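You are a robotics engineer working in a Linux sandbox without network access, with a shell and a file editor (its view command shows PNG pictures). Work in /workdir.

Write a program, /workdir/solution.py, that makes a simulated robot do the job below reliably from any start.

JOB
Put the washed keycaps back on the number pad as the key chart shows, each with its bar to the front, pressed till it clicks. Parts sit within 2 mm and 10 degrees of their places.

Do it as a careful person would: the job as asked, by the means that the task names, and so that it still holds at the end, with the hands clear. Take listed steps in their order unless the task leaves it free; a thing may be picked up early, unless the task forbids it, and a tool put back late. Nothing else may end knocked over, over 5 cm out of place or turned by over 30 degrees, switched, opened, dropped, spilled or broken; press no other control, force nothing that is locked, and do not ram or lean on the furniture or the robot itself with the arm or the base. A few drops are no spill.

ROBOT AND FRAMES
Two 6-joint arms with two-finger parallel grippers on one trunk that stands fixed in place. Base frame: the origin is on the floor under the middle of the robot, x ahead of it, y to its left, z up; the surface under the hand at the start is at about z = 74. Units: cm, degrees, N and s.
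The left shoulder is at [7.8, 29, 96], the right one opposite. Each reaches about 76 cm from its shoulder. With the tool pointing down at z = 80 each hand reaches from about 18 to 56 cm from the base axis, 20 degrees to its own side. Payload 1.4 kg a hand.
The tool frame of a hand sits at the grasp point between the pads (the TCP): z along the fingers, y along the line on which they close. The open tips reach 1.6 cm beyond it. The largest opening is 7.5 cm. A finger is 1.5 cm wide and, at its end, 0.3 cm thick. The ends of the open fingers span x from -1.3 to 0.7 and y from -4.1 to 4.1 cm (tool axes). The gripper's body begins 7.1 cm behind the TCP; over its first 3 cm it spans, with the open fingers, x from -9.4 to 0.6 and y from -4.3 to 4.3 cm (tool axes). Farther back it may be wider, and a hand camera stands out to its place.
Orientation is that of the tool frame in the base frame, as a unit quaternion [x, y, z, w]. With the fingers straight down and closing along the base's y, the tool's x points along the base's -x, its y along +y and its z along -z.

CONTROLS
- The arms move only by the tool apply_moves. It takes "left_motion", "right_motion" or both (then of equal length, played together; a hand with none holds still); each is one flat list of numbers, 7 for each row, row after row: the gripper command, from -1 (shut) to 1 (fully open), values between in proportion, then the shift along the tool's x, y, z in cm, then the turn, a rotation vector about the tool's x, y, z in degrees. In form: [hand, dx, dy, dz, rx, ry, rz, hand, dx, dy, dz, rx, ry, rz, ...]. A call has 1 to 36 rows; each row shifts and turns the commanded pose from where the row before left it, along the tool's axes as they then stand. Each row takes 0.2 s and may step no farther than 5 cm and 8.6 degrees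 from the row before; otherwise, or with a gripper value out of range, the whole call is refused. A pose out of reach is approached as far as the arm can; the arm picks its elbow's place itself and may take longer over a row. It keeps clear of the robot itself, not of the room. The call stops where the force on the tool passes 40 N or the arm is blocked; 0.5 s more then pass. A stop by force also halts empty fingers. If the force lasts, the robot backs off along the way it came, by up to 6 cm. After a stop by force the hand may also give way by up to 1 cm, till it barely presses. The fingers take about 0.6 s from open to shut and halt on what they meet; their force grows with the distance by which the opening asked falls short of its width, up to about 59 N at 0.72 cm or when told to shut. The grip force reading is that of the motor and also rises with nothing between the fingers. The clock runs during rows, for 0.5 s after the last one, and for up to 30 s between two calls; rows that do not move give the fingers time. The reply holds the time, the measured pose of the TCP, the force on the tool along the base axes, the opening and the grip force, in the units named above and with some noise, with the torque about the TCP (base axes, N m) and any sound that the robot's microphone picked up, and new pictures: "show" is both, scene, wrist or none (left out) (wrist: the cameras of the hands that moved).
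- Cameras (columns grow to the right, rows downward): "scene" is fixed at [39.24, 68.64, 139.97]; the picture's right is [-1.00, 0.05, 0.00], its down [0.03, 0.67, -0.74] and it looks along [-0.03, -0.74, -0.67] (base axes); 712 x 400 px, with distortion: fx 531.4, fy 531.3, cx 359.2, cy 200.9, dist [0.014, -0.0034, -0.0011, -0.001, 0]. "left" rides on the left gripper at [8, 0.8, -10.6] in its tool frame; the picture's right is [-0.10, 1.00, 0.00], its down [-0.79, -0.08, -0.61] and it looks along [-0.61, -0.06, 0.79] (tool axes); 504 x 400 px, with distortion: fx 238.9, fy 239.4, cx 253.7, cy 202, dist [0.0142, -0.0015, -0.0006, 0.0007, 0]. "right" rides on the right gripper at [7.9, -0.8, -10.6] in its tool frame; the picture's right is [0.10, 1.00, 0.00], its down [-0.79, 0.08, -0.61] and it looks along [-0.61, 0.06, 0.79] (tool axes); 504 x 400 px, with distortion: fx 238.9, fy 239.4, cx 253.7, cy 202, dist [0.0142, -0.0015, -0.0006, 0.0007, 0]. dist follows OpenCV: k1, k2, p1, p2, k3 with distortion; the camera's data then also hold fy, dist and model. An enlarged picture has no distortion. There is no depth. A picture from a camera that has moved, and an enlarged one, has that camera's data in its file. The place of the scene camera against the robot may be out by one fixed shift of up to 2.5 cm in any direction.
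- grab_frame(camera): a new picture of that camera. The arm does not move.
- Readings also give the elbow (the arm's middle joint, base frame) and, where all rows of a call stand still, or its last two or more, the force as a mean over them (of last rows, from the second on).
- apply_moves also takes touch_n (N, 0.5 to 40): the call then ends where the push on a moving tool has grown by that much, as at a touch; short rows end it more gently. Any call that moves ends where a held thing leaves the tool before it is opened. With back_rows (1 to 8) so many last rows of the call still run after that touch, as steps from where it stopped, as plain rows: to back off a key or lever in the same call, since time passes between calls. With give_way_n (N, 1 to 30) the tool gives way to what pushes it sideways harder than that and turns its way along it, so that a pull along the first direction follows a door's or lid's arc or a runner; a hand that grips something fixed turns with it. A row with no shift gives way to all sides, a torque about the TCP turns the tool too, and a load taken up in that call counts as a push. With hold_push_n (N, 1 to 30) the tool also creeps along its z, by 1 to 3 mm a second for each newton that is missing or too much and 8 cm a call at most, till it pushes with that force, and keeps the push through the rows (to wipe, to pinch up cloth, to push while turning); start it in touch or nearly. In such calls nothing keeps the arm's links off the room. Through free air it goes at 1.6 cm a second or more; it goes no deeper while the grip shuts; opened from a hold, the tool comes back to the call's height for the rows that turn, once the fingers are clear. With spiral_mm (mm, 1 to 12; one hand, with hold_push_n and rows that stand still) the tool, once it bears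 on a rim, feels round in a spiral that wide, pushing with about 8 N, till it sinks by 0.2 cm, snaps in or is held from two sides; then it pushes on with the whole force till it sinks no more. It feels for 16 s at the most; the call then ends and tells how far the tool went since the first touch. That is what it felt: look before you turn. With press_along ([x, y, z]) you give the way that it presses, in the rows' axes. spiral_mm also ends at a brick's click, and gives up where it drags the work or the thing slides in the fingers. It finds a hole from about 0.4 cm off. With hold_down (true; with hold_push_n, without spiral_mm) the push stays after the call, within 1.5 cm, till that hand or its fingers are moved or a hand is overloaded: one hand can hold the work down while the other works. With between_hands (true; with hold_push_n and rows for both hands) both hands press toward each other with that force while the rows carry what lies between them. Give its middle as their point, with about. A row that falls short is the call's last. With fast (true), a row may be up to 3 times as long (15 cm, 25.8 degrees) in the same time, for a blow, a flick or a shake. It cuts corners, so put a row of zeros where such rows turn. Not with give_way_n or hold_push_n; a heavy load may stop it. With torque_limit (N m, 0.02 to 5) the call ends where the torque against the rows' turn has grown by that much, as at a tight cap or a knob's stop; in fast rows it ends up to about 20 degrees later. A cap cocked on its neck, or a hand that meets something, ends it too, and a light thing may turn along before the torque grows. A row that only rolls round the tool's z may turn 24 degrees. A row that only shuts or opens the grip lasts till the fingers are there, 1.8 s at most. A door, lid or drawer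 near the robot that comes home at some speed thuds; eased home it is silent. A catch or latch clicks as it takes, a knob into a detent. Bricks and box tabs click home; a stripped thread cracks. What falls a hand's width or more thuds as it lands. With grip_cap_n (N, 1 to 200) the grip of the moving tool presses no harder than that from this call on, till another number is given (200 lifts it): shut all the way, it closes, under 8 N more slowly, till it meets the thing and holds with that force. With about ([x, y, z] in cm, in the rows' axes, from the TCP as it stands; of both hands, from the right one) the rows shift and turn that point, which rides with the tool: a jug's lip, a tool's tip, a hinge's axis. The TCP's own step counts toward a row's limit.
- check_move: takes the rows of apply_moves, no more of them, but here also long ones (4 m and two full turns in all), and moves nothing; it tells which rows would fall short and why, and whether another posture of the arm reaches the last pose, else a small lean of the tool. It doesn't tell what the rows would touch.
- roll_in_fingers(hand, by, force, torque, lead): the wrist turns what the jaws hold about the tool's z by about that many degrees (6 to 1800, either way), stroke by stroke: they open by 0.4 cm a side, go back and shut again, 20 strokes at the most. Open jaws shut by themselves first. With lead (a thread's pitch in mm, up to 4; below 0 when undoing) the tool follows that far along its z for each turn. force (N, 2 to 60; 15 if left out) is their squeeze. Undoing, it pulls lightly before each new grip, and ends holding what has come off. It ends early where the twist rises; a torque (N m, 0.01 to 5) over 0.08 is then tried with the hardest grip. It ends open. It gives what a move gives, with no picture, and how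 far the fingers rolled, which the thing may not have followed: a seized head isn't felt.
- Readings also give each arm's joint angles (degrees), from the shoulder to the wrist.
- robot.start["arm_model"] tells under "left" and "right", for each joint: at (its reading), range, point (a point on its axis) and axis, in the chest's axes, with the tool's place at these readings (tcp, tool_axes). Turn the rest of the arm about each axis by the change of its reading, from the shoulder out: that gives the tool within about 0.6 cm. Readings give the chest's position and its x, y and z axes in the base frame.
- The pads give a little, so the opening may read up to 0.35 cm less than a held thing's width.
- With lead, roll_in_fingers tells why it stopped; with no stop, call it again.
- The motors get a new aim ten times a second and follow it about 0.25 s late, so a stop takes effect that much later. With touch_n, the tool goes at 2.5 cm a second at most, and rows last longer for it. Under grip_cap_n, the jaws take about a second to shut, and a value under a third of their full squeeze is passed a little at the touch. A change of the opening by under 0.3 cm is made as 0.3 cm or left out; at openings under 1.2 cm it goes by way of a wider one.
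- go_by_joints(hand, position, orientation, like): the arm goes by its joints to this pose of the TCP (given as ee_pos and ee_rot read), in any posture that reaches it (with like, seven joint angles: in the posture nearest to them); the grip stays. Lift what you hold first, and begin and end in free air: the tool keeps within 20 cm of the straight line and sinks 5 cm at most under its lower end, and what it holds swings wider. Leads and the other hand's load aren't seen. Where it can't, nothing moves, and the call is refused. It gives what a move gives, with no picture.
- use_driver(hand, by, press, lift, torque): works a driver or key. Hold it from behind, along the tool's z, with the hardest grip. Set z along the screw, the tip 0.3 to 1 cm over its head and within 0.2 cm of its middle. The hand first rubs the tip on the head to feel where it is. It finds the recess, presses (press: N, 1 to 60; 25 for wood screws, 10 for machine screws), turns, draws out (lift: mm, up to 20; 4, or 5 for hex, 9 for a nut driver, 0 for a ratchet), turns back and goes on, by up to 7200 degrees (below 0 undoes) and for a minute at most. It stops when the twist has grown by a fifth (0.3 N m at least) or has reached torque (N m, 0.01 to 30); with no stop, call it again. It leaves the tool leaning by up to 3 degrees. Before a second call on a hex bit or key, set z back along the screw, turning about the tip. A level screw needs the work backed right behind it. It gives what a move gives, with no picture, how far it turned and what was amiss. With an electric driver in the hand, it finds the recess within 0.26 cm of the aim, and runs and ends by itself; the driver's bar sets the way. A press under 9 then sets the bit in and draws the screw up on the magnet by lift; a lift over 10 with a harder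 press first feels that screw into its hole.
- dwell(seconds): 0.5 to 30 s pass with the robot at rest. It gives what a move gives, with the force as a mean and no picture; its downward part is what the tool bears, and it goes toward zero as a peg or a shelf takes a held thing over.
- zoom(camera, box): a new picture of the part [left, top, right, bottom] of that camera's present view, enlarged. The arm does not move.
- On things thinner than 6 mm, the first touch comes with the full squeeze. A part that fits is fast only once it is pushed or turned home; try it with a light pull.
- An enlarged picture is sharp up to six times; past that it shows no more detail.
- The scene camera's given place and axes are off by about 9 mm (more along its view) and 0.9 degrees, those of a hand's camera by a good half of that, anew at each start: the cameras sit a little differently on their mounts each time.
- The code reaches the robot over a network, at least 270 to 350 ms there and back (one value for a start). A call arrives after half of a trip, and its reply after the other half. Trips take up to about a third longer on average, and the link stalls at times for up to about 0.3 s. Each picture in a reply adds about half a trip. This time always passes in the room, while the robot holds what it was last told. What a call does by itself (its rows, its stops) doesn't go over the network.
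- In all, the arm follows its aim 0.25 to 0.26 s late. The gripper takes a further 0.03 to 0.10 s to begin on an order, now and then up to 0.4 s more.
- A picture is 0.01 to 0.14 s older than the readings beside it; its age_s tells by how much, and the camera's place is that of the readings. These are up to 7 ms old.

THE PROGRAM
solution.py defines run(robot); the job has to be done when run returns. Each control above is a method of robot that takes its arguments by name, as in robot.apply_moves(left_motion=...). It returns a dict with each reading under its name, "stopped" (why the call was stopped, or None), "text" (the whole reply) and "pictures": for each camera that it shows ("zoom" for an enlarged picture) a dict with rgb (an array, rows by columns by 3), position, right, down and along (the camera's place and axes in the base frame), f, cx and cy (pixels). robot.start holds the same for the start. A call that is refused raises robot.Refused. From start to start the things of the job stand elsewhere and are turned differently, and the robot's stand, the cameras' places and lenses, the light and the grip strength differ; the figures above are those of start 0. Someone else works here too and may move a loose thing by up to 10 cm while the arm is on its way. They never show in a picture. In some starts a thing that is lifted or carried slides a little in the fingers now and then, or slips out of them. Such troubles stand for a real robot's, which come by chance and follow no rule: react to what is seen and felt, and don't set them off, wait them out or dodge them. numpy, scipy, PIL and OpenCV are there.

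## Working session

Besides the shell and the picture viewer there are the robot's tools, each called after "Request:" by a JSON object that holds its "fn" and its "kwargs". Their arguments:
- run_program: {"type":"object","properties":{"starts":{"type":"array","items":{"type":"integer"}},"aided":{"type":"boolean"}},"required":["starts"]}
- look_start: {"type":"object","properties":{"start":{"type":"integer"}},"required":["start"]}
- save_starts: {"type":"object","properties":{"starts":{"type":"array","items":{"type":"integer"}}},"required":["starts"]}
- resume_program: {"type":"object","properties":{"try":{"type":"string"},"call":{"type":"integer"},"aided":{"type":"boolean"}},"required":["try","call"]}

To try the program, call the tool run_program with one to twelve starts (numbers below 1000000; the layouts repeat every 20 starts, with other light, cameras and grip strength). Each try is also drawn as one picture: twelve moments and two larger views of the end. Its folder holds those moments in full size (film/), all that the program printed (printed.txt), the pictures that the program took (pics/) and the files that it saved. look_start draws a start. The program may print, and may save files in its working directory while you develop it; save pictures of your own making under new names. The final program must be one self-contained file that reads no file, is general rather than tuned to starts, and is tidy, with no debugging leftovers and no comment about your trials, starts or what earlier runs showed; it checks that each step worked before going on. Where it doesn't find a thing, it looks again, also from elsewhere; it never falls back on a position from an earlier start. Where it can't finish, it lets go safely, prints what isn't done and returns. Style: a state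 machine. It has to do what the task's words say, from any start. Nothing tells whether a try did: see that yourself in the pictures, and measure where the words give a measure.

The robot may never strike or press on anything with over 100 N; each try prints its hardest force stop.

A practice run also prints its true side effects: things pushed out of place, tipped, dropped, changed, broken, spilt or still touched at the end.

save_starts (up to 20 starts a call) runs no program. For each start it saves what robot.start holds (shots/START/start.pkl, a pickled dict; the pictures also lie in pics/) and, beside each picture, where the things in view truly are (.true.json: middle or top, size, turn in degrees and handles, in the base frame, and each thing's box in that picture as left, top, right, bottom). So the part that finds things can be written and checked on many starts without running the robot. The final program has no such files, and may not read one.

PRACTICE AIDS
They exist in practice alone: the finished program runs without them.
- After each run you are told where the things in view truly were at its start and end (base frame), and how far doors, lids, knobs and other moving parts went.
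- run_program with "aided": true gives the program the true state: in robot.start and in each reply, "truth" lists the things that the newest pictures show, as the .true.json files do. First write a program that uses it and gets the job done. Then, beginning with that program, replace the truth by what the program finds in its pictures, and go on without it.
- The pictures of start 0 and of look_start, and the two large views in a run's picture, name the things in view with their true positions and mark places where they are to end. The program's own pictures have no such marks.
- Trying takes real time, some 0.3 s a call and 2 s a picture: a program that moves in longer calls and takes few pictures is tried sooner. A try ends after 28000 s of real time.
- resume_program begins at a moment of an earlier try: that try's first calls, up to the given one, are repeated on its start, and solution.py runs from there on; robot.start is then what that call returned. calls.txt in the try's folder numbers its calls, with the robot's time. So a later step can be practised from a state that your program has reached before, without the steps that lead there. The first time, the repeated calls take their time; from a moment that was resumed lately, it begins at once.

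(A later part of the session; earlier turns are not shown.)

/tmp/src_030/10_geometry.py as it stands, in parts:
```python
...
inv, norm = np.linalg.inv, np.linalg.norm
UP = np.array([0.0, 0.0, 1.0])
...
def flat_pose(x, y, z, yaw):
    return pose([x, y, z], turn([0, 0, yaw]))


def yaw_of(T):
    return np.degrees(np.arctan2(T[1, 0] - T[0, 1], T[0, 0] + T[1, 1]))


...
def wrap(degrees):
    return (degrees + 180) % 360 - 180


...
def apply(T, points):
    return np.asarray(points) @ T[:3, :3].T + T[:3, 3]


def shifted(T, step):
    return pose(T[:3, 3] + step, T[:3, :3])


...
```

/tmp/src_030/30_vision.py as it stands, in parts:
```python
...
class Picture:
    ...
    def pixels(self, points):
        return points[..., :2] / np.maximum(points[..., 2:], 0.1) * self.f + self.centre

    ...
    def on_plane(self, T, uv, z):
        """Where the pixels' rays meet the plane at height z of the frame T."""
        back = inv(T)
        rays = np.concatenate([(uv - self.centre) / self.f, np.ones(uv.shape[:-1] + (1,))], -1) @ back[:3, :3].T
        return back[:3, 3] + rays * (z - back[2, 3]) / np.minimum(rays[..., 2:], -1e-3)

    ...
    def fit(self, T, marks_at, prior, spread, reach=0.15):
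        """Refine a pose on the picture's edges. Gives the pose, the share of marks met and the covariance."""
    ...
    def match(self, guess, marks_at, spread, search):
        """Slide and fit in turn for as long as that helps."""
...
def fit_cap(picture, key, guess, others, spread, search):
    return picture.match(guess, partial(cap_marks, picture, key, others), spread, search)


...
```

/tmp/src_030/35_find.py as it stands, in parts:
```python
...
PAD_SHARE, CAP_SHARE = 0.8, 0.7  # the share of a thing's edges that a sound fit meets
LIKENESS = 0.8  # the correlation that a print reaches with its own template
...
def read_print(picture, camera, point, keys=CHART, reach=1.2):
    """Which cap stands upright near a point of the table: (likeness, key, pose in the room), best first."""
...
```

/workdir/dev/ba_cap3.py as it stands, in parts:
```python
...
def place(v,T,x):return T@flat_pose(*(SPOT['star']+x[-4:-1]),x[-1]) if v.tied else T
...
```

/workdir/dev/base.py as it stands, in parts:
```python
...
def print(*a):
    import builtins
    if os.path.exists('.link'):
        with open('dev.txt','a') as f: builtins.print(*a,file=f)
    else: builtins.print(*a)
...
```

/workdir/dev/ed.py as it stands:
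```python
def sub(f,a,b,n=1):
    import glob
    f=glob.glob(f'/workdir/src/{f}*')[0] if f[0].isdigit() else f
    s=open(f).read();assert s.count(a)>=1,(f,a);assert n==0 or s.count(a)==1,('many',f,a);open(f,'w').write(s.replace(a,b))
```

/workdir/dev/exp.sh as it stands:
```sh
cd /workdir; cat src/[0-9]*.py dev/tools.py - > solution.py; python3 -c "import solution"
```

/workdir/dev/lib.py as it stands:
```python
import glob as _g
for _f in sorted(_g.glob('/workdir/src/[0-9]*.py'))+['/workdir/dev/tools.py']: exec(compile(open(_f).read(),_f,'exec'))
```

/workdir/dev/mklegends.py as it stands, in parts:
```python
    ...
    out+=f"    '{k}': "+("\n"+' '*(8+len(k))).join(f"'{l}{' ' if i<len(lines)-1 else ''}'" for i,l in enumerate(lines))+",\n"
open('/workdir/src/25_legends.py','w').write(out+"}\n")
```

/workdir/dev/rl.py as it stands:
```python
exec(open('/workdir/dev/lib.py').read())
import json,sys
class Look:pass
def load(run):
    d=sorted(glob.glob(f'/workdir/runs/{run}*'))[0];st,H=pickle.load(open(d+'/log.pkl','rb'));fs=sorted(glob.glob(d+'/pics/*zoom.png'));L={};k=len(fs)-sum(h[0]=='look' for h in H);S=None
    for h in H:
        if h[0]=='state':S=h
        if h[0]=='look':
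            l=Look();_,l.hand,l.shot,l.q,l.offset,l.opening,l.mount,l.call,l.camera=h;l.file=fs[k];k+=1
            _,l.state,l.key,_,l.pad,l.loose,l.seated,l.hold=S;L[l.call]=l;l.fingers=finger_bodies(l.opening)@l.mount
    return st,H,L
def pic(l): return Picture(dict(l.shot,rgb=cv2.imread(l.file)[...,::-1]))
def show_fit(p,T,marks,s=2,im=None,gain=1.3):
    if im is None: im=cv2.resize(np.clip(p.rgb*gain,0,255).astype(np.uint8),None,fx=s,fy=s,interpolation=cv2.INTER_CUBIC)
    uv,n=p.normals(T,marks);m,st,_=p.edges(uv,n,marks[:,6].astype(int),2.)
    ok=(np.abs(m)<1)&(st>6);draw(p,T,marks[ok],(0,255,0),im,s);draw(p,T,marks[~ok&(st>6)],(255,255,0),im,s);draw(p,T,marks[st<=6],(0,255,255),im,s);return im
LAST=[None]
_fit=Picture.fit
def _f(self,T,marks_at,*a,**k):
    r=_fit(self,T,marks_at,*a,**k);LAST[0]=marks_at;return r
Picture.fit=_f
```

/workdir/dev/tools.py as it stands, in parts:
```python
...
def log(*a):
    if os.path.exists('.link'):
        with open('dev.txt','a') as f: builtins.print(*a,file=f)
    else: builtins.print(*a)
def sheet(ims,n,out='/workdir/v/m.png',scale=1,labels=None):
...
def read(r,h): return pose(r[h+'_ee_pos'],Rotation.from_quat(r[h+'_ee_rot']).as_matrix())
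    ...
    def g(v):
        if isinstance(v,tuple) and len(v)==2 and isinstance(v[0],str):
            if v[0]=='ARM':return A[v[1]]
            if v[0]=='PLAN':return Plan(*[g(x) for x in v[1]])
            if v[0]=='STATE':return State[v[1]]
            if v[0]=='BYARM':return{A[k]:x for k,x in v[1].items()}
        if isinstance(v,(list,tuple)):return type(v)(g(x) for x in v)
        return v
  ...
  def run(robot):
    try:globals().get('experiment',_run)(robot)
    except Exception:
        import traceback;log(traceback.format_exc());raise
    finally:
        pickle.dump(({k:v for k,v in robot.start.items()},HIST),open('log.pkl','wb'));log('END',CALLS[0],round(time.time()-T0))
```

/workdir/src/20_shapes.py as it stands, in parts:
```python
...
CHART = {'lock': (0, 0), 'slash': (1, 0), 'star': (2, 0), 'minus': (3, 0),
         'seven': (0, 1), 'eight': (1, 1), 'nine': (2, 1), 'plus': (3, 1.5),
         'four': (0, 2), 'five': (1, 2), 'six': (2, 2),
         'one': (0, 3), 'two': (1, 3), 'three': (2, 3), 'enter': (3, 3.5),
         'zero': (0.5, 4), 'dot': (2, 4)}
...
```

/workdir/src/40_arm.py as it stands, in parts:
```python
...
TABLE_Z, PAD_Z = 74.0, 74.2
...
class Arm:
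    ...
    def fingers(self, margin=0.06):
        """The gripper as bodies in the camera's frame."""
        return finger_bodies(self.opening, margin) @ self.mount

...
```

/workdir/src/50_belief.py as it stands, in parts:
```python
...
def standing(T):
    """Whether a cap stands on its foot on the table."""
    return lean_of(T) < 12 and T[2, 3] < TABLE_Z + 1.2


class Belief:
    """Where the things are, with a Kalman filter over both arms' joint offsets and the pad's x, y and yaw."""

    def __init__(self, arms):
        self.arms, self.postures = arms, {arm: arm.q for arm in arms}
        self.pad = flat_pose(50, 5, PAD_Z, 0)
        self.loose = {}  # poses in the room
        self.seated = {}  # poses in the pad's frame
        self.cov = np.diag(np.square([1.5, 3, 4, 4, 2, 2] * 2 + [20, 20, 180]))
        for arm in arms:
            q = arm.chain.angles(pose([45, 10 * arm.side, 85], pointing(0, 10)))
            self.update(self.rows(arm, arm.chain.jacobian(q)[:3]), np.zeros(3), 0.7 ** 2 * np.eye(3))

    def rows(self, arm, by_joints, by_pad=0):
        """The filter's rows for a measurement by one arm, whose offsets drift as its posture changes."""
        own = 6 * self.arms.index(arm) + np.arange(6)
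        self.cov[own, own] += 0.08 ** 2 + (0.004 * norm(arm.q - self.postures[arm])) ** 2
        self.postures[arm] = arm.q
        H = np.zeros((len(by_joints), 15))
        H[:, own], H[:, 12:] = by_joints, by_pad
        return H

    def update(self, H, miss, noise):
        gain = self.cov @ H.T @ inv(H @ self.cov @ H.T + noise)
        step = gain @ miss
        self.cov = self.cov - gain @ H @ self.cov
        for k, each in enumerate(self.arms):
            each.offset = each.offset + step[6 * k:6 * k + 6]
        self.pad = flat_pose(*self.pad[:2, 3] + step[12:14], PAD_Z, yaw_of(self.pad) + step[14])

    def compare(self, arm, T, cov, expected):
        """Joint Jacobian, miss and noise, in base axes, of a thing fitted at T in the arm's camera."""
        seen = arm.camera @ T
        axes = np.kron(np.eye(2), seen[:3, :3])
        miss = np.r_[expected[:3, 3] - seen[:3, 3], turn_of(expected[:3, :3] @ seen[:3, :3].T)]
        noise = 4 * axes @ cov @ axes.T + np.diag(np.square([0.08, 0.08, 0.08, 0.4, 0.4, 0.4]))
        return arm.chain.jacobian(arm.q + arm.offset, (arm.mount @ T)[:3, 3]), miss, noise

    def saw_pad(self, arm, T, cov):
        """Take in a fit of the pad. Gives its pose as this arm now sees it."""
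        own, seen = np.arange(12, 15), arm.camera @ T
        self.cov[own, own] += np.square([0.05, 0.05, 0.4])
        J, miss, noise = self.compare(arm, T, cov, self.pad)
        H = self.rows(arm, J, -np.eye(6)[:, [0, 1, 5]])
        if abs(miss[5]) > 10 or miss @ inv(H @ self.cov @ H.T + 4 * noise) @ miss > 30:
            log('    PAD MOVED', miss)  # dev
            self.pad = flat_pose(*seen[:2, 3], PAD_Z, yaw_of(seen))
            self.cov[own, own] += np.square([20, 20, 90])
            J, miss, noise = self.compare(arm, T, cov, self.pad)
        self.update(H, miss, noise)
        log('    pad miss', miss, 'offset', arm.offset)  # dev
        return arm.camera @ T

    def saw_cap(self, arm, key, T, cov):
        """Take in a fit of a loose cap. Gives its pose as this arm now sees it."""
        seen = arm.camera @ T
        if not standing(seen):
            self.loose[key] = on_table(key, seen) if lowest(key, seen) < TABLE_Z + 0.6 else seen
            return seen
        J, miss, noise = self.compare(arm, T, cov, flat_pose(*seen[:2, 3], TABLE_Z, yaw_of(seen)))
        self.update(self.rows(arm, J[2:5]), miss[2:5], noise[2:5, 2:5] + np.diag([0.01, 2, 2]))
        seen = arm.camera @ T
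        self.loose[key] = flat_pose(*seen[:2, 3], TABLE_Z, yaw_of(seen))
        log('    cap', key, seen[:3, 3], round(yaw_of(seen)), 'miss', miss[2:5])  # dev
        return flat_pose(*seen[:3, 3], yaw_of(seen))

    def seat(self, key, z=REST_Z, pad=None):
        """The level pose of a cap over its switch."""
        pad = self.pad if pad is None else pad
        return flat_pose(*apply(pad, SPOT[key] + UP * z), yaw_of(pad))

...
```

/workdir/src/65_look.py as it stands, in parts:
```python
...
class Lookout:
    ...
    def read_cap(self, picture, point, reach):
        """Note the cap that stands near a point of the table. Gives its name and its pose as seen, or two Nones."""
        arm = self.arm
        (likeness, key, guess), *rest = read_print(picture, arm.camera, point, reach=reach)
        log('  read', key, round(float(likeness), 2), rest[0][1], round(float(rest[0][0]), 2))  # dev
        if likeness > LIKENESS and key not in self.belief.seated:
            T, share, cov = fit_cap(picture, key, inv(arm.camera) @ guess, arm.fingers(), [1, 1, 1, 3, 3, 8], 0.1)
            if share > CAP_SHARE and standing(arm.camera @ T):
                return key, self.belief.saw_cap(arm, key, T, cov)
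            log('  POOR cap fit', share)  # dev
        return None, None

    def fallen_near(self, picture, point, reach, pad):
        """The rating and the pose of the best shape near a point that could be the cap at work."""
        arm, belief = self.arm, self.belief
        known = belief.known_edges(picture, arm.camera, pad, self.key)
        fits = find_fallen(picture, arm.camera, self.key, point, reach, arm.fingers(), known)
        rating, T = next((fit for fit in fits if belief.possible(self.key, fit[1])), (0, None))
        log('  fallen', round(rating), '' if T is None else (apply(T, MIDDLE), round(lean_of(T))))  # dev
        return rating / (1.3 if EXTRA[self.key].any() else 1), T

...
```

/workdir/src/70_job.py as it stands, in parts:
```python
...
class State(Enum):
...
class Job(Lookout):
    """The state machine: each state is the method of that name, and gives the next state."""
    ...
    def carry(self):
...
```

```bash
cd /workdir; python3 - <<'E'
exec(open('dev/ed.py').read())
sub('50','''    """Where the things are, with a Kalman filter over both arms' joint offsets and the pad's x, y and yaw."""
''','''    """Where the things are. A Kalman filter ties the arms' joint offsets to the places of the pad and the caps."""

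    PAD_SLOTS = np.arange(12, 15)
    CAP_SLOTS = {key: np.arange(15, 17) + 2 * k for k, key in enumerate(CHART)}
''')
sub('50',"""        self.cov = np.diag(np.square([1.5, 3, 4, 4, 2, 2] * 2 + [20, 20, 180]))
""","""        self.places = {key: np.zeros(2) for key in CHART}  # where each cap was last seen standing
        self.cov = np.diag(np.square([1.5, 3, 4, 4, 2, 2] * 2 + [20, 20, 180] + [200, 200] * len(CHART)))
""")
sub('50',"""    def rows(self, arm, by_joints, by_pad=0):""","""    def rows(self, arm, by_joints, slots=PAD_SLOTS, by_thing=0):""")
sub('50',"""        H = np.zeros((len(by_joints), 15))
        H[:, own], H[:, 12:] = by_joints, by_pad
        return H
""","""        H = np.zeros((len(by_joints), len(self.cov)))
        H[:, own], H[:, slots] = by_joints, by_thing
        return H

    def surprise(self, H, miss, noise):
        return miss @ inv(H @ self.cov @ H.T + 4 * noise) @ miss
""")
sub('50',"""yaw_of(self.pad) + step[14])
""","""yaw_of(self.pad) + step[14])
        self.places = {key: place + step[self.CAP_SLOTS[key]] for key, place in self.places.items()}
        self.loose = {key: shifted(T, [*step[self.CAP_SLOTS[key]], 0]) for key, T in self.loose.items()}
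""")
sub('50',"own, seen = np.arange(12, 15), arm.camera @ T","own, seen = self.PAD_SLOTS, arm.camera @ T")
sub('50',"H = self.rows(arm, J, -np.eye(6)[:, [0, 1, 5]])","H = self.rows(arm, J, own, -np.eye(6)[:, [0, 1, 5]])")
sub('50',"miss @ inv(H @ self.cov @ H.T + 4 * noise) @ miss > 30:","self.surprise(H, miss, noise) > 30:")
sub('50',"""        seen = arm.camera @ T
        if not standing(seen):""","""        own, seen = self.CAP_SLOTS[key], arm.camera @ T
        if not standing(seen):""")
sub('50',"""        J, miss, noise = self.compare(arm, T, cov, flat_pose(*seen[:2, 3], TABLE_Z, yaw_of(seen)))
        self.update(self.rows(arm, J[2:5]), miss[2:5], noise[2:5, 2:5] + np.diag([0.01, 2, 2]))
""","""        J, miss, noise = self.compare(arm, T, cov, flat_pose(*self.places[key], TABLE_Z, yaw_of(seen)))
        H = self.rows(arm, J, own, -np.eye(6)[:, :2])
        moved = self.surprise(H[:2], miss[:2], noise[:2, :2]) > 9
        log('    capmiss', miss[:2], moved)  # dev
        self.cov[own, own] += 200 ** 2 if moved else 0.2 ** 2
        self.update(H[:5], miss[:5], noise[:5, :5] + np.diag([0.04, 0.04, 0.01, 2, 2]))
""")
E
grep -n "loose\b" src/*.py | grep -v "^src/50" | cut -c1-170; cat dev/t_read.py
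```

```text
src/60_plan.py:63:    """All ways to take a loose cap by two sides: (cost, tilt, plan). A skewed cap squares up as the fingers shut."""
src/60_plan.py:64:    cap, options = belief.loose[key], []
src/60_plan.py:89:    for cost, tilt, plan in options if standing(belief.loose[key]) else []:
src/70_job.py:83:        cap, (column, row) = self.belief.loose[key], CHART[key]
src/70_job.py:120:        self.belief.loose.pop(self.key, None)
src/70_job.py:178:        keys = [key for key in belief.loose if self.tries['pick', key] < MAX_PICKS]
src/70_job.py:192:            del belief.loose[key]
src/70_job.py:197:        plan, key, cap = self.plan, self.key, self.belief.loose[self.key]
src/70_job.py:202:        self.last_seen[key] = middle = apply(self.belief.loose.pop(key), MIDDLE)
src/70_job.py:238:        del self.belief.loose[self.key]
src/70_job.py:280:        self.belief.loose[self.key] = self.belief.seat(self.key)
src/70_job.py:291:        self.belief.loose[key] = on_table(key, at_rest(goal @ arm.hold))
src/70_job.py:336:                self.last_seen[key] = belief.loose.pop(key)[:3, 3]
exec(open('/workdir/dev/rl.py').read())
R=[]
for run in sys.argv[1:]:
    st,H,L=load(run)
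    for c,l in L.items():
        if l.state not in('APPROACH','SEARCH','FIND_PAD') or l.shot['f']<700:continue
        p=pic(l);pt=p.on_plane(inv(l.camera),(p.size/2)[None].astype(float),TABLE_Z+.6)[0]
        rs=read_print(p,l.camera,pt,reach=1.5)
        if rs[0][0]<.76:continue
        out=[]
        for lk,k,g in rs[:3]:
            T,sh,_=fit_cap(p,k,inv(l.camera)@g,l.fingers,[1,1,1,3,3,8],.1);out.append((round(float(lk),2),round(float(sh),2),k))
        s=sorted(out,key=lambda o:-o[0]-o[1]);R.append((round(s[0][0]+s[0][1]-s[1][0]-s[1][1],2),run,c,l.state[:2],out))
for r in sorted(R)[:9]:print(*r)
print(len(R),'changed',sum(max(r[4],key=lambda o:o[0]+o[1])!=r[4][0] for r in R),'lowest shares',sorted((r[4][0][1],r[4][0][0]) for r in R)[:8])
```

```bash
cd /workdir; python3 - <<'E'
exec(open('dev/ed.py').read())
sub('50',"""    def seat(self, key""","""    def take(self, key):
        \"\"\"A cap leaves its place.\"\"\"
        del self.loose[key]
        self.cov[self.CAP_SLOTS[key], self.CAP_SLOTS[key]] += 200 ** 2

    def seat(self, key""")
sub('70',"""        del self.belief.loose[self.key]
        return State.CARRY""","""        self.belief.take(self.key)
        return State.CARRY""")
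E
cat > /tmp/d.py <<'E'
exec(open('/workdir/dev/rl.py').read())
ims=[];lab=[]
for run in('038_start607','038_start708','038_start810','036_start202'):
    st,H,L=load(run)
    for key in('zero','nine'):
        c,l=[(c,l) for c,l in L.items() if l.key==key and l.state=='APPROACH'][-1]
        p=pic(l);pt=p.on_plane(inv(l.camera),(p.size/2)[None].astype(float),TABLE_Z+.6)[0]
        rs=read_print(p,l.camera,pt,reach=1.8);T,sh,_=fit_cap(p,key,inv(l.camera)@[r for r in rs if r[1]==key][0][2],l.fingers,[1,1,1,3,3,8],.1)
        im=show_fit(p,T,LAST[0](T),3);u=((p.pixels(apply(T,UP*1.1)[None])[0]+.5)*3).astype(int)
        im=np.pad(im,((200,200),(200,200),(0,0)))[u[1]:u[1]+400,u[0]:u[0]+400];ims.append(im);lab.append((run[4:],round(sh,2),[(r[1],round(float(r[0]),2)) for r in rs[:2]]))
sheet(ims,4,labels=lab,scale=.85)
E
python3 /tmp/d.py
```

```text
(no output)
```

View /workdir/v/m.png

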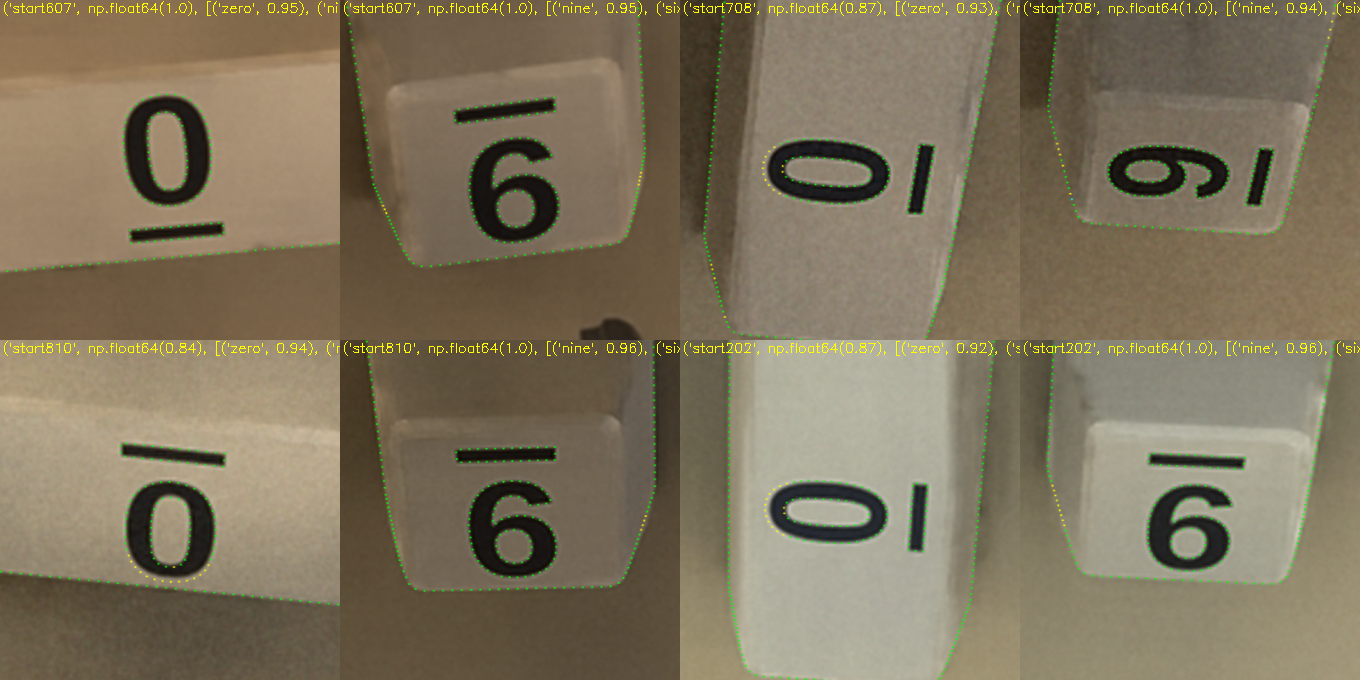

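```bash
cd /workdir; python3 - <<'E'
import re,textwrap,numpy as np
s=open('src/25_legends.py').read();g={};exec(s,g);L=g['LEGENDS']
for k in('eight','six','nine','three'):
    P=np.array(L[k].replace('|',' ').split(),int).reshape(-1,2);print(k,P.min(0),P.max(0))
parts=[np.array(p.split(),float).reshape(-1,2) for p in L['zero'].split('|')]
for p in parts:p[:,1]=-65+(p[:,1]+63)*(200/207)
L['zero']=' | '.join(' '.join(str(int(round(v))) for v in p.ravel()) for p in parts)
a=s.index("    'zero':");b=s.index("    'dot':")
lines=textwrap.wrap(L['zero'],100);new="    'zero': "+"\n            ".join("'"+l+(" '" if i<len(lines)-1 else "',") for i,l in enumerate(lines))+"\n"
open('src/25_legends.py','w').write(s[:a]+new+s[b:]);print(new)
E
python3 /tmp/d.py; python3 dev/t_read.py 038_start607 038_start708 038_start810 036_start202 038_start911 038_start517
```

```text
eight [-71 -64] [ 68 134]
six [-69 -65] [ 66 135]
nine [-69 -64] [ 66 135]
three [-72 -65] [ 66 135]
    'zero': '-4 105 11 102 20 93 25 77 27 41 27 6 22 -16 18 -24 12 -31 8 -34 -1 -35 -9 -35 -16 -31 -24 -22 -29 -4 '
            '-32 28 -30 67 -26 89 -18 100 | 0 135 -14 134 -35 127 -48 118 -57 106 -64 88 -69 62 -70 26 -68 -1 -64 '
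            '-16 -57 -32 -50 -44 -40 -53 -29 -59 -14 -64 5 -65 20 -61 34 -54 46 -44 52 -36 58 -24 63 -5 66 27 65 '
            '64 62 81 55 101 49 111 40 121 30 128 17 133',

0.04 036_start202 136 AP [(0.85, 0.54, 'eight'), (0.84, 0.51, 'nine'), (0.79, 0.46, 'zero')]
0.05 038_start517 365 SE [(0.91, 0.68, 'zero'), (0.82, 0.82, 'six'), (0.82, 0.76, 'nine')]
0.14 038_start911 17 FI [(0.93, 1.0, 'eight'), (0.87, 0.88, 'six'), (0.84, 0.95, 'three')]
0.16 038_start517 18 FI [(0.95, 1.0, 'eight'), (0.88, 0.88, 'six'), (0.85, 0.94, 'three')]
0.16 038_start517 46 SE [(0.94, 1.0, 'eight'), (0.87, 0.87, 'six'), (0.85, 0.93, 'three')]
0.16 038_start517 136 AP [(0.96, 1.0, 'eight'), (0.9, 0.9, 'six'), (0.87, 0.86, 'zero')]
0.16 038_start911 35 FI [(0.95, 0.99, 'three'), (0.85, 0.93, 'eight'), (0.81, 0.79, 'nine')]
0.16 038_start911 129 AP [(0.94, 1.0, 'eight'), (0.87, 0.69, 'six'), (0.85, 0.93, 'three')]
0.17 038_start517 29 FI [(0.92, 1.0, 'eight'), (0.85, 0.9, 'six'), (0.84, 0.86, 'nine')]
262 changed 2 lowest shares [(0.54, 0.85), (0.62, 0.83), (0.68, 0.91), (0.73, 0.82), (0.99, 0.94), (0.99, 0.95), (0.99, 0.95), (0.99, 0.95)]
```

View /workdir/v/m.png

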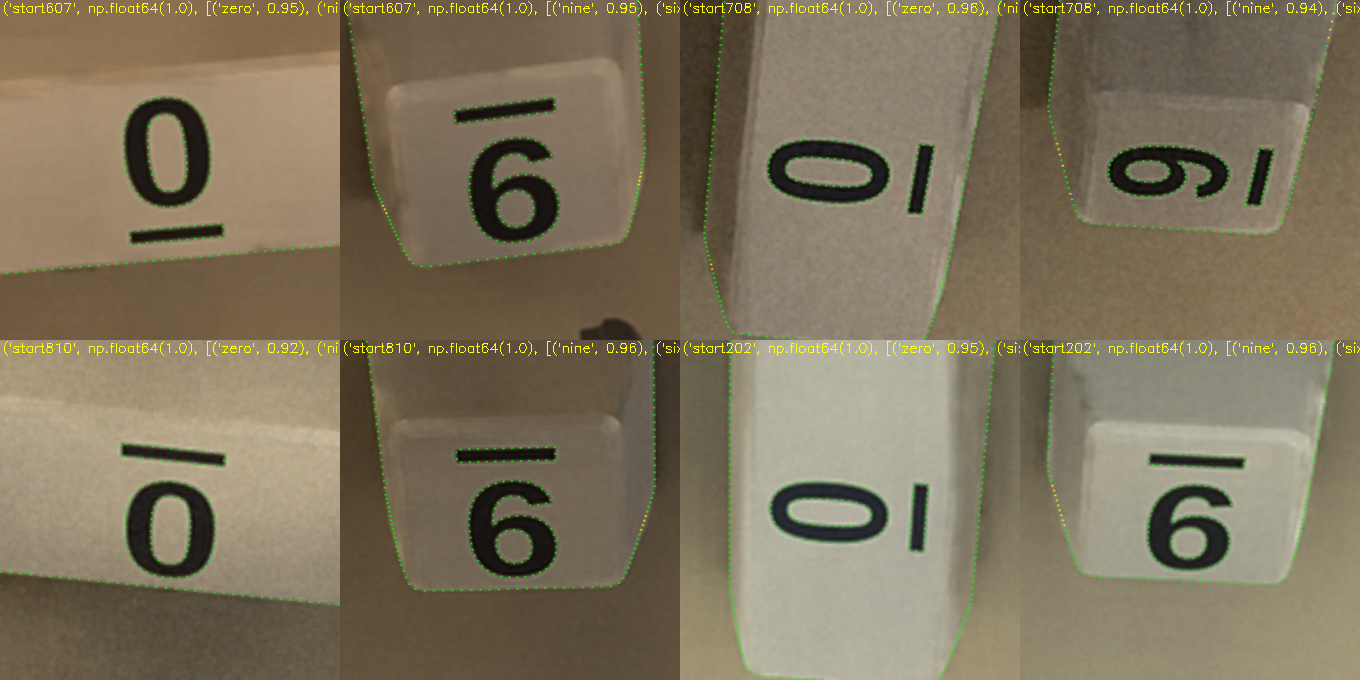

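```bash
cd /workdir; python3 - <<'E'
exec(open('dev/ed.py').read())
s=open('src/65_look.py').read();a=s.index("        arm = self.arm\n        (likeness, key, guess), *rest");b=s.index("    def fallen_near")
s=s[:a]+'''        arm = self.arm
        readings = read_print(picture, arm.camera, point, reach=reach)
        log('  read', readings[0][1], round(float(readings[0][0]), 2), readings[1][1], round(float(readings[1][0]), 2))  # dev
        fits = [(likeness, key, *fit_cap(picture, key, inv(arm.camera) @ guess, arm.fingers(), [1, 1, 1, 3, 3, 8], 0.1))
                for likeness, key, guess in readings if likeness > max(LIKENESS, readings[0][0] - 0.06)]
        if fits:
            _, key, T, share, cov = max(fits, key=lambda fit: fit[0] + fit[3])
            if share > CAP_SHARE and standing(arm.camera @ T) and key not in self.belief.seated:
                return key, self.belief.saw_cap(arm, key, T, cov)
            log('  POOR cap fit', key, share)  # dev
        return None, None

'''+s[b:]
open('src/65_look.py','w').write(s)
E
cat > dev/sab2.py <<'E'
def experiment(robot):
    rng=np.random.default_rng(int(abs(robot.start['left_ee_pos'][0])*1000+abs(robot.start['right_ee_pos'][1])*100));done=set();carry=Job.carry;approach=Job.approach
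    def sab(j):
        b=j.belief
        if j.key not in done and j.plan.goal is None:
            done.add(j.key)
            if rng.random()<0.4:
                a=rng.uniform(0,6.3);d=rng.uniform(1,10)*np.array([np.cos(a),np.sin(a)]);d[0]=min(d[0],3);y=rng.uniform(-25,25)
                b.pad=flat_pose(*b.pad[:2,3]+d,PAD_Z,yaw_of(b.pad)+y);log('  !PadShift',d,round(y))
        return carry(j)
    Job.carry=sab;Job(robot).run()
E
bash dev/exp.sh < dev/sab2.py
```

```text
(no output)
```

Request:
{"fn": "run_program", "kwargs": {"starts": [607,810], "aided": true}}

```text
start 607: the program ran to its end; ended at 731 s after 366 calls; force stops 0; side effects: none; picture: runs/039_start607/film.png
truly, at the start (base frame, cm): number pad middle [50.3, 4.2, 74.7], turned 173.0 degrees; lock keycap middle [49.9, -6.6, 74.5], turned -71.0 degrees; slash keycap middle [32.4, -9.5, 74.5], turned -104.0 degrees; star keycap middle [60.8, 5.4, 74.5], turned 107.0 degrees; minus keycap middle [52.2, 20.9, 74.5], turned -104.0 degrees; seven keycap middle [37.2, -7.1, 74.5], turned -142.0 degrees; eight keycap middle [58.2, 13.2, 74.5], turned -115.0 degrees; nine keycap middle [35.9, -3.1, 74.5], turned -99.0 degrees; plus keycap middle [38.5, 7.1, 74.5], turned -118.0 degrees; four keycap middle [58.5, 17.5, 74.5], turned -99.0 degrees; five keycap middle [54.3, -10.8, 74.5], turned -88.0 degrees; six keycap middle [58.2, -11.7, 74.5], turned -85.0 degrees; one keycap middle [61.5, -2.1, 74.5], turned -108.0 degrees; two keycap middle [39.2, -16.4, 74.5], turned -137.0 degrees; three keycap middle [59.9, 22.7, 74.5], turned -105.0 degrees; enter keycap middle [39.9, 13.2, 74.5], turned -102.0 degrees
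truly, at the end (base frame, cm): number pad middle [50.5, 4.1, 74.7], turned 171.0 degrees; lock keycap middle [52.7, -0.1, 76.3], turned 170.0 degrees; slash keycap middle [50.8, 0.2, 76.3], turned 171.0 degrees; star keycap middle [48.9, 0.5, 76.3], turned 170.0 degrees; minus keycap middle [47.1, 0.8, 76.3], turned 170.0 degrees; seven keycap middle [53.0, 1.7, 76.3], turned 170.0 degrees; eight keycap middle [51.1, 2.1, 76.3], turned 171.0 degrees; nine keycap middle [49.2, 2.4, 76.3], turned 170.0 degrees; plus keycap middle [47.5, 3.6, 76.3], turned 170.0 degrees; four keycap middle [53.3, 3.6, 76.3], turned 170.0 degrees; five keycap middle [51.4, 3.9, 76.3], turned 171.0 degrees; six keycap middle [49.5, 4.2, 76.3], turned 172.0 degrees; one keycap middle [53.6, 5.5, 76.3], turned 171.0 degrees; two keycap middle [51.7, 5.8, 76.3], turned 171.0 degrees; three keycap middle [49.9, 6.1, 76.3], turned 171.0 degrees; enter keycap middle [48.1, 7.4, 76.3], turned 171.0 degrees
All caps have clicked home and were seen in their places.

start 810: the program ran to its end; ended at 711 s after 368 calls; force stops 0; side effects: none; picture: runs/039_start810/film.png
truly, at the start (base frame, cm): number pad middle [48.5, 5.0, 74.7], turned -90.0 degrees; lock keycap middle [46.1, -6.3, 74.5], turned -64.0 degrees; slash keycap middle [42.6, -23.7, 74.5], turned -82.0 degrees; star keycap middle [50.4, 14.6, 74.5], turned -88.0 degrees; minus keycap middle [36.4, 28.4, 74.5], turned -21.0 degrees; seven keycap middle [42.2, -8.7, 74.5], turned 110.0 degrees; eight keycap middle [49.1, 20.5, 74.5], turned -173.0 degrees; nine keycap middle [30.8, -2.1, 74.5], turned -61.0 degrees; plus keycap middle [35.6, 4.3, 74.5], turned -86.0 degrees; four keycap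 middle [58.3, 20.9, 74.5], turned -76.0 degrees; five keycap middle [53.3, -15.9, 74.5], turned -65.0 degrees; six keycap middle [47.0, -12.5, 74.5], turned -85.0 degrees; one keycap middle [51.9, -11.0, 74.5], turned -118.0 degrees; two keycap middle [49.5, -18.4, 74.5], turned -97.0 degrees; three keycap middle [57.7, 27.7, 74.5], turned 47.0 degrees; enter keycap middle [49.1, 27.4, 74.5], turned -76.0 degrees
truly, at the end (base frame, cm): number pad middle [48.6, 4.8, 74.7], turned -89.0 degrees; lock keycap middle [52.3, 7.8, 76.3], turned -88.0 degrees; slash keycap middle [52.4, 5.9, 76.3], turned -94.0 degrees; star keycap middle [52.4, 4.0, 76.3], turned -89.0 degrees; minus keycap middle [52.5, 2.0, 76.3], turned -87.0 degrees; seven keycap middle [50.4, 7.7, 76.3], turned -88.0 degrees; eight keycap middle [50.5, 5.8, 76.3], turned -88.0 degrees; nine keycap middle [50.5, 3.9, 76.3], turned -89.0 degrees; plus keycap middle [49.6, 2.0, 76.3], turned -89.0 degrees; four keycap middle [48.5, 7.7, 76.3], turned -88.0 degrees; five keycap middle [48.6, 5.8, 76.3], turned -88.0 degrees; six keycap middle [48.6, 3.9, 76.3], turned -88.0 degrees; one keycap middle [46.6, 7.6, 76.3], turned -88.0 degrees; two keycap middle [46.7, 5.7, 76.3], turned -88.0 degrees; three keycap middle [46.7, 3.8, 76.3], turned -88.0 degrees; enter keycap middle [45.8, 1.9, 76.3], turned -90.0 degrees
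All caps have clicked home and were seen in their places.
```

```bash
cd /workdir; python3 dev/summ.py -q 039 | cut -c1-330; grep -h "capmiss.*True" runs/039*/dev.txt
```

```text
== 039_start607
46 minus l10 g g g !PadShift [-1.89  1.38] -18 h0.13 pad0.1 <FIND_PAD@57> PAD MOVED [ -1.89   1.33  -0.45   0.23   0.36 -17.95] I(0.00,0.01,1.57) P17
66 star l30 g g g g(0.07,-0.15) g(0.14,0.09) !Missed 0.0
80 star l30 g !PadShift [1.11 3.71] -8 h0.42 pad0.24 <FIND_PAD@87> PAD MOVED [ 0.75  3.15 -0.18 -0.8   0.63 -8.71] <PUT_ASIDE@90>
109 slash r25 g g g !PadShift [-1.6  -0.34] 4 h0.17 I(-0.09,0.03,1.57) P17
137 nine l5 g !PadShift [2.42 8.54] -18 h-0.07 pad0.07 <FIND_PAD@146> PAD MOVED [  1.15   7.69  -0.01  -0.45   0.19 -15.91] I(0.02,0.01,1.60) P17
155 eight l20 f65 !Replan 5 [ 0.66  1.8  -0.03]
168 seven l20 f49 g h0.05 I(0.03,0.04,1.63) P17
179 plus l5 g !Regrip 1.56 g !PadShift [ 3.   -5.62] -24 h0.12 pad0.11 <FIND_PAD@190> PAD MOVED [  2.91  -5.52  -0.21  -0.3    0.28 -24.37] I(-0.11,-0.27,1.83) I(-0.04,0.04,1.58) P17
201 six r30 g !PadShift [-0.3  -8.94] 20 h-0.01 pad0.27 <FIND_PAD@210> PAD MOVED [ 0.91 -8.15  0.02  0.36  0.16 17.77] I(-0.02,0.04,1.62) P17
267 one l35R g g !Missed 0.0
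311 dot l5 g g !PadShift [-1.47 -0.81] 22 h0.11 pad0.17 <FIND_PAD@320> PAD MOVED [-1.91 -0.76 -0.29 -0.19  0.71 23.1 ] I(-0.19,-0.35,1.87) I(-0.01,-0.00,1.62) P26
341 zero l5 g g !PadShift [-1.42  6.8 ] -12 h0.06 pad0.01 <FIND_PAD@352> PAD MOVED [ -1.74   6.92  -0.16   0.08   0.7  -11.6 ] I(-0.40,-0.13,1.85) I(-0.02,0.06,1.61) P26 END 366 583
== 039_start810
50 minus l20 g g g g(0.08,0.03) h-0.03 I(-0.04,0.07,1.69) P17
67 star l20 g !PadShift [ 3.   -4.18] -4 <PUT_ASIDE@72>
76 star l30 g h0.07 pad0.11 <FIND_PAD@83> PAD MOVED [ 3.12 -4.3  -0.02  0.04 -0.23 -3.52] I(0.03,0.00,1.61) P17
92 slash r30 g g g !PadShift [3.   0.05] -10 <PUT_ASIDE@103>
107 slash l25 g g h0.06 pad0.13 <FIND_PAD@118> PAD MOVED [ 2.9   0.01 -0.03 -0.06  0.01 -9.72] I(-0.25,0.08,1.84) I(0.01,0.07,1.64) blk P32!NOCLICK
134 slash PUSH k k P17
165 eight l15 g !PadShift [1.21 0.98] -19 h-0.07 pad0.14 <FIND_PAD@172> PAD MOVED [  1.16   0.76  -0.09  -0.13   0.31 -19.38] I(-0.26,0.12,1.82) I(0.22,0.00,2.19) I(0.01,0.06,1.60) P17
185 seven r30 g !PadShift [3.   3.04] 20 <PUT_ASIDE@192>
196 seven l15 g h-0.06 pad0.11 <FIND_PAD@205> PAD MOVED [ 2.96  2.87  0.07 -0.11  0.1  19.59] I(0.02,-0.02,1.61) P17
214 plus l20 g !PadShift [ 1.93 -0.64] 24 h0.08 pad0.09 <FIND_PAD@221> spot0.2 spot0.26 spot0.32 PAD MOVED [ 1.78 -0.74 -0.14 -0.02  0.24 24.44] I(0.01,-0.02,1.60) P17
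259 four l20 g !PadShift [ 3.   -5.03] -9 h0.12 pad0.12 <FIND_PAD@268> PAD MOVED [ 2.94 -5.24 -0.08  0.12 -0.09 -8.92] I(-0.00,0.00,1.60) P22
278 three l20 g !PadShift [-7.61 -3.74] -15 h0.05 pad0.01 <FIND_PAD@285> PAD MOVED [ -7.56  -3.82   0.03   0.02  -0.19 -14.58] I(0.04,0.01,1.62) P22
350 zero r20 g h0.13 I(-0.01,0.02,1.59) P22 END 368 580
    capmiss [-1.03 -0.82] True
    capmiss [-0.65 -1.82] True
```

```bash
cd /workdir; cat > dev/t_grip.py <<'E'
import sys,glob,re,numpy as np
nums=lambda s:[float(x) for x in re.findall(r'-?\d+\.?\d*',s)]
R=[]
for d in sorted(sum((glob.glob(f'/workdir/runs/{a}*') for a in sys.argv[1:]),[])):
    cur=None
    for l in open(d+'/dev.txt'):
        m=re.match(r'(\d+) APPROACH (\S+)',l)
        if m:key=m[2];call=m[1]
        if l.startswith('  plan'):w=l.split();tilt=int(w[3]);reg='regrasp' in l;lean=int(w[5] if reg else w[4]);hand=w[1][0]
        if l.startswith('  at grasp'):g=nums(l)
        if l.startswith('  shut') and lean<10:cur=dict(run=d[14:],call=call,key=key,hand=hand,tilt=tilt,reg=reg,g=g,op=nums(l)[0],held=None,end='ok',n=0);R.append(cur)
        if cur:
            if l.startswith('  held') and cur['held'] is None:cur['held']=nums(l)
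            if l.startswith('  INSERT'):cur['n']+=1
            for t in('!Missed','!Regrip','!Dropped','PUT_ASIDE'):
                if t in l and cur['end']=='ok':cur['end']=t
            if 'CHOOSE' in l:cur=None
from collections import Counter
for lo,hi in((-30,7),(7,17),(17,27),(27,50)):
    S=[r for r in R if lo<r['tilt']<hi];H=[r for r in S if r['held'] and r['op']<2]
    print(lo,hi,len(S),Counter(r['end'] for r in S),'miss z %.2f'%np.mean([r['g'][2] for r in S]),'op %.3f'%np.median([r['op'] for r in S if 1<r['op']<2]),'held+miss %.2f sd %.2f'%(np.mean([r['held'][2]+r['g'][2] for r in H]),np.std([r['held'][2]+r['g'][2] for r in H])),'landings %.2f'%np.mean([r['n'] for r in H if r['end']=='ok']))
for r in R:
    if r['end'] not in('ok','!Regrip'):print(*r.values())
E
python3 dev/t_grip.py 036 038 039 | cut -c1-220
```

```text
-30 7 49 Counter({'ok': 43, '!Regrip': 3, '!Dropped': 2, '!Missed': 1}) miss z -0.02 op 1.480 held+miss 0.01 sd 0.05 landings 1.26
7 17 70 Counter({'ok': 65, '!Regrip': 2, 'PUT_ASIDE': 2, '!Dropped': 1}) miss z 0.00 op 1.470 held+miss 0.01 sd 0.05 landings 1.24
17 27 71 Counter({'ok': 70, 'PUT_ASIDE': 1}) miss z -0.01 op 1.480 held+miss 0.01 sd 0.05 landings 1.17
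27 50 62 Counter({'ok': 48, 'PUT_ASIDE': 9, '!Missed': 4, '!Regrip': 1}) miss z -0.01 op 1.480 held+miss 0.02 sd 0.09 landings 1.30
036_start1 89 star l 0 False [0.15, 0.0, 0.04] 1.43 [0.09, -0.0, -0.01, 0.42, 0.82, -0.57, 1.0, 1.43] !Dropped 0
036_start1 271 two r 30 False [-0.07, 0.03, -0.06] 1.49 [0.05, 0.0, 0.09, 0.08, 1.35, -0.47, 1.0, 1.49] PUT_ASIDE 0
036_start16 138 eight l 30 False [-0.08, 0.07, 0.1] 1.38 [0.0, 0.05, -0.08, 0.73, -0.18, -0.18, 0.94, 1.38] PUT_ASIDE 1
036_start202 50 minus l 30 False [-0.23, 0.1, -0.13] 1.51 [0.01, 0.31, 0.12, 1.63, 0.35, -0.01, 1.0, 1.51] PUT_ASIDE 1
038_start429 190 five r 30 False [-0.13, -0.03, 0.04] 1.46 [-0.0, 0.07, -0.03, 0.43, -0.07, -0.03, 0.99, 1.46] PUT_ASIDE 0
038_start429 229 three l -5 True [0.11, 0.13, -0.08] 1.48 None !Dropped 0
038_start429 239 three l -5 True [0.19, 0.12, 0.07] 0.05 None !Missed 0
038_start517 110 nine l 15 False [-0.11, 0.03, -0.06] 1.46 [0.01, -0.04, 0.0, 1.69, -1.15, -0.16, 1.0, 1.46] PUT_ASIDE 0
038_start517 289 enter l 10 False [0.15, -0.02, 0.03] 1.44 None !Dropped 0
038_start607 61 star l 30 False [0.13, 0.35, -0.02] 0.0 None !Missed 0
038_start708 162 plus r 15 False [0.09, 0.02, 0.14] 1.41 [0.02, -0.2, -0.09, 0.51, -1.21, -0.67, 1.0, 1.41] PUT_ASIDE 0
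038_start810 160 seven r 30 False [0.16, 0.06, 0.12] 1.38 [0.03, 0.0, -0.11, 0.36, 1.66, -0.2, 1.0, 1.38] PUT_ASIDE 0
038_start911 250 one l 30 False [-0.17, 0.09, -0.09] 0.0 None !Missed 0
038_start911 268 one l 30 False [0.01, 0.06, 0.15] 1.52 [-0.02, -0.25, 0.21, 1.03, 2.42, -0.59, 0.98, 1.52] PUT_ASIDE 0
039_start607 66 star l 30 False [0.14, 0.02, 0.09] 0.0 None !Missed 0
039_start607 80 star l 30 False [0.13, -0.18, -0.06] 1.6 [0.16, -0.01, 0.42, -0.31, 1.14, 0.03, 1.0, 1.6] PUT_ASIDE 0
039_start607 267 one l 35 True [0.07, -0.05, 0.09] 0.0 None !Missed 0
039_start810 67 star l 20 False [0.16, 0.03, 0.17] 1.38 None PUT_ASIDE 0
039_start810 92 slash r 30 False [0.04, 0.03, -0.11] 1.51 None PUT_ASIDE 0
039_start810 185 seven r 30 False [0.09, 0.02, 0.02] 1.46 None PUT_ASIDE 0
```

```bash
cd /workdir; p(){ awk "/^$2 APPROACH/{f=1} f{print} f&&/PUT_ASIDE|RELEASE/{exit}" runs/$1/dev.txt | grep -E "plan|at grasp|shut|grip|held|INSERT \[|PUT|Miss" | cut -c1-120; echo; }; p 036_start1 271; p 036_start16 138; p 036_start202 50; p 038_start517 110; p 038_start708 162; p 038_start810 160; p 039_start607 80;  p 039_start607 66; p 039_start607 267
cat > /tmp/e.py <<'E'
exec(open('/workdir/dev/rl.py').read())
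ims=[];lab=[]
for run,c0 in(('038_start607',61),('038_start911',262),('039_start607',66),('039_start607',267)):
    st,H,L=load(run);cs=[c for c,l in L.items() if c>c0];last=None
    for c in cs:
        if L[c].state=='GRASP':last=c
        elif last:break
    ims.append(np.clip(pic(L[last]).rgb*1.4,0,255));lab.append((run,last))
st,H,L=load('038_start429');c=[c for c,l in L.items() if c>190 and l.state=='INSERT'][1];ims.append(pic(L[c]).rgb*1.4);lab.append(c)
st,H,L=load('039_start607');c=[c for c,l in L.items() if c>80 and l.state=='INSERT'][0];ims.append(pic(L[c]).rgb*1.4);lab.append(c)
sheet(ims,3,labels=lab,scale=.85)
E
python3 /tmp/e.py
```

```text
  plan right tilt 30  0 [ 47.81 -14.92  74.  ]
  at grasp [-0.12  0.13 -0.14]
  at grasp [-0.07  0.03 -0.06]
  shut 1.49
  grip 0.72 [-0.28 -0.  ] 19
  held [ 0.05  0.    0.09  0.08  1.35 -0.47] 1.0 1.49
  grip 0.63 [-0.35 -0.  ] 1
  held [ 0.05  0.    0.1   0.11  2.72 -0.3 ] 1.0 1.49
  grip 0.62 [-0.37 -0.  ] 0
284 PUT_ASIDE two 399

  plan left tilt 30  0 [59.69 11.4  74.  ]
  at grasp [-0.08  0.07  0.1 ]
  shut 1.38
  grip 0.72 [0.   0.28] 41
  held [ 0.    0.05 -0.08  0.73 -0.18 -0.18] 0.94 1.38
  grip 0.8 [-0.    0.25] 37
  held [ 0.    0.11 -0.08  4.07 -0.04 -0.05] 1.0 1.38
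  grip 0.82 [-0.    0.25] 28
  INSERT [ 0.15 -0.24  1.81  3.46  0.04 -0.19]
  held [-0.    0.21 -0.05 11.42  0.16  0.35] 1.0 1.38
  grip 0.83 [-0.    0.28] -3
151 PUT_ASIDE eight 157

  plan left tilt 30  0 [44.03 29.06 74.  ]
  at grasp [-0.23  0.1  -0.13]
  shut 1.51
  grip 0.72 [0.   0.28] 42
  held [ 0.01  0.31  0.12  1.63  0.35 -0.01] 1.0 1.51
  grip 0.6 [-0.02 -0.  ] 41
  held [-0.    0.27  0.22  9.24  0.25  0.02] 1.0 1.51
  grip 0.57 [-0.    0.13] 16
  INSERT [-0.03 -0.27  1.79  7.3   0.11  0.03]
  held [ 0.01  0.43  0.25 21.22 -1.91 -0.2 ] 1.0 1.48
  grip 0.63 [0.01 0.12] 0
61 PUT_ASIDE minus 61

  plan left tilt 15  0 [35.6   5.19 74.  ]
  at grasp [-0.11  0.03 -0.06]
  shut 1.46
  grip 0.72 [-0.    0.19] 37
  held [ 0.01 -0.04  0.    1.69 -1.15 -0.16] 1.0 1.46
  grip 0.71 [0.01 0.25] 30
  held [ 0.01  0.11 -0.01 13.16 -0.79  0.14] 1.0 1.42
  grip 0.8 [0.01 0.27] -1
119 PUT_ASIDE nine 186

  plan right tilt 15  0 [37.01  4.62 74.  ]
  at grasp [0.09 0.02 0.14]
  shut 1.41
  grip 0.72 [0.   0.19] 37
  held [ 0.02 -0.2  -0.09  0.51 -1.21 -0.67] 1.0 1.41
  grip 0.8 [-0.   0.4] 36
  held [-0.01 -0.1  -0.09  8.74  1.16 -0.1 ] 1.0 1.37
  grip 0.82 [-0.01  0.43] 0
173 PUT_ASIDE plus 270

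  plan right tilt 30  0 [51.97 -9.66 74.  ]
  at grasp [0.22 0.17 0.21]
  at grasp [0.16 0.06 0.12]
  shut 1.38
  grip 0.72 [-0.28  0.  ] 25
  held [ 0.03  0.   -0.11  0.36  1.66 -0.2 ] 1.0 1.38
  grip 0.83 [-0.34  0.  ] 16
  held [ 0.03  0.01 -0.1   1.13  3.38 -0.53] 0.99 1.38
  grip 0.81 [-0.38  0.01] 0
171 PUT_ASIDE seven 284

  plan left tilt 30  0 [60.2   6.01 74.  ]
  at grasp [ 0.13 -0.18 -0.06]
  shut 1.6
  grip 0.72 [-0.28  0.  ] 79
  held [ 0.16 -0.01  0.42 -0.31  1.14  0.03] 1.0 1.6
  grip 0.3 [-0.45  0.  ] 69
90 PUT_ASIDE star 112

  plan left tilt 30  0 [60.1   5.91 74.  ]
  at grasp [-0.02  0.27 -0.46]
  at grasp [-0.05  0.16 -0.32]
  at grasp [ 0.12 -0.01  0.35]
  at grasp [ 0.01  0.07 -0.15]
  at grasp [0.14 0.02 0.09]
  shut 0.0
  !Missed 0.0

  plan left tilt 35 regrasp 0 [61.35 -0.07 74.  ]
  at grasp [-0.17  0.01 -0.47]
  at grasp [ 0.07 -0.05  0.09]
  shut 0.0
  !Missed 0.0
```

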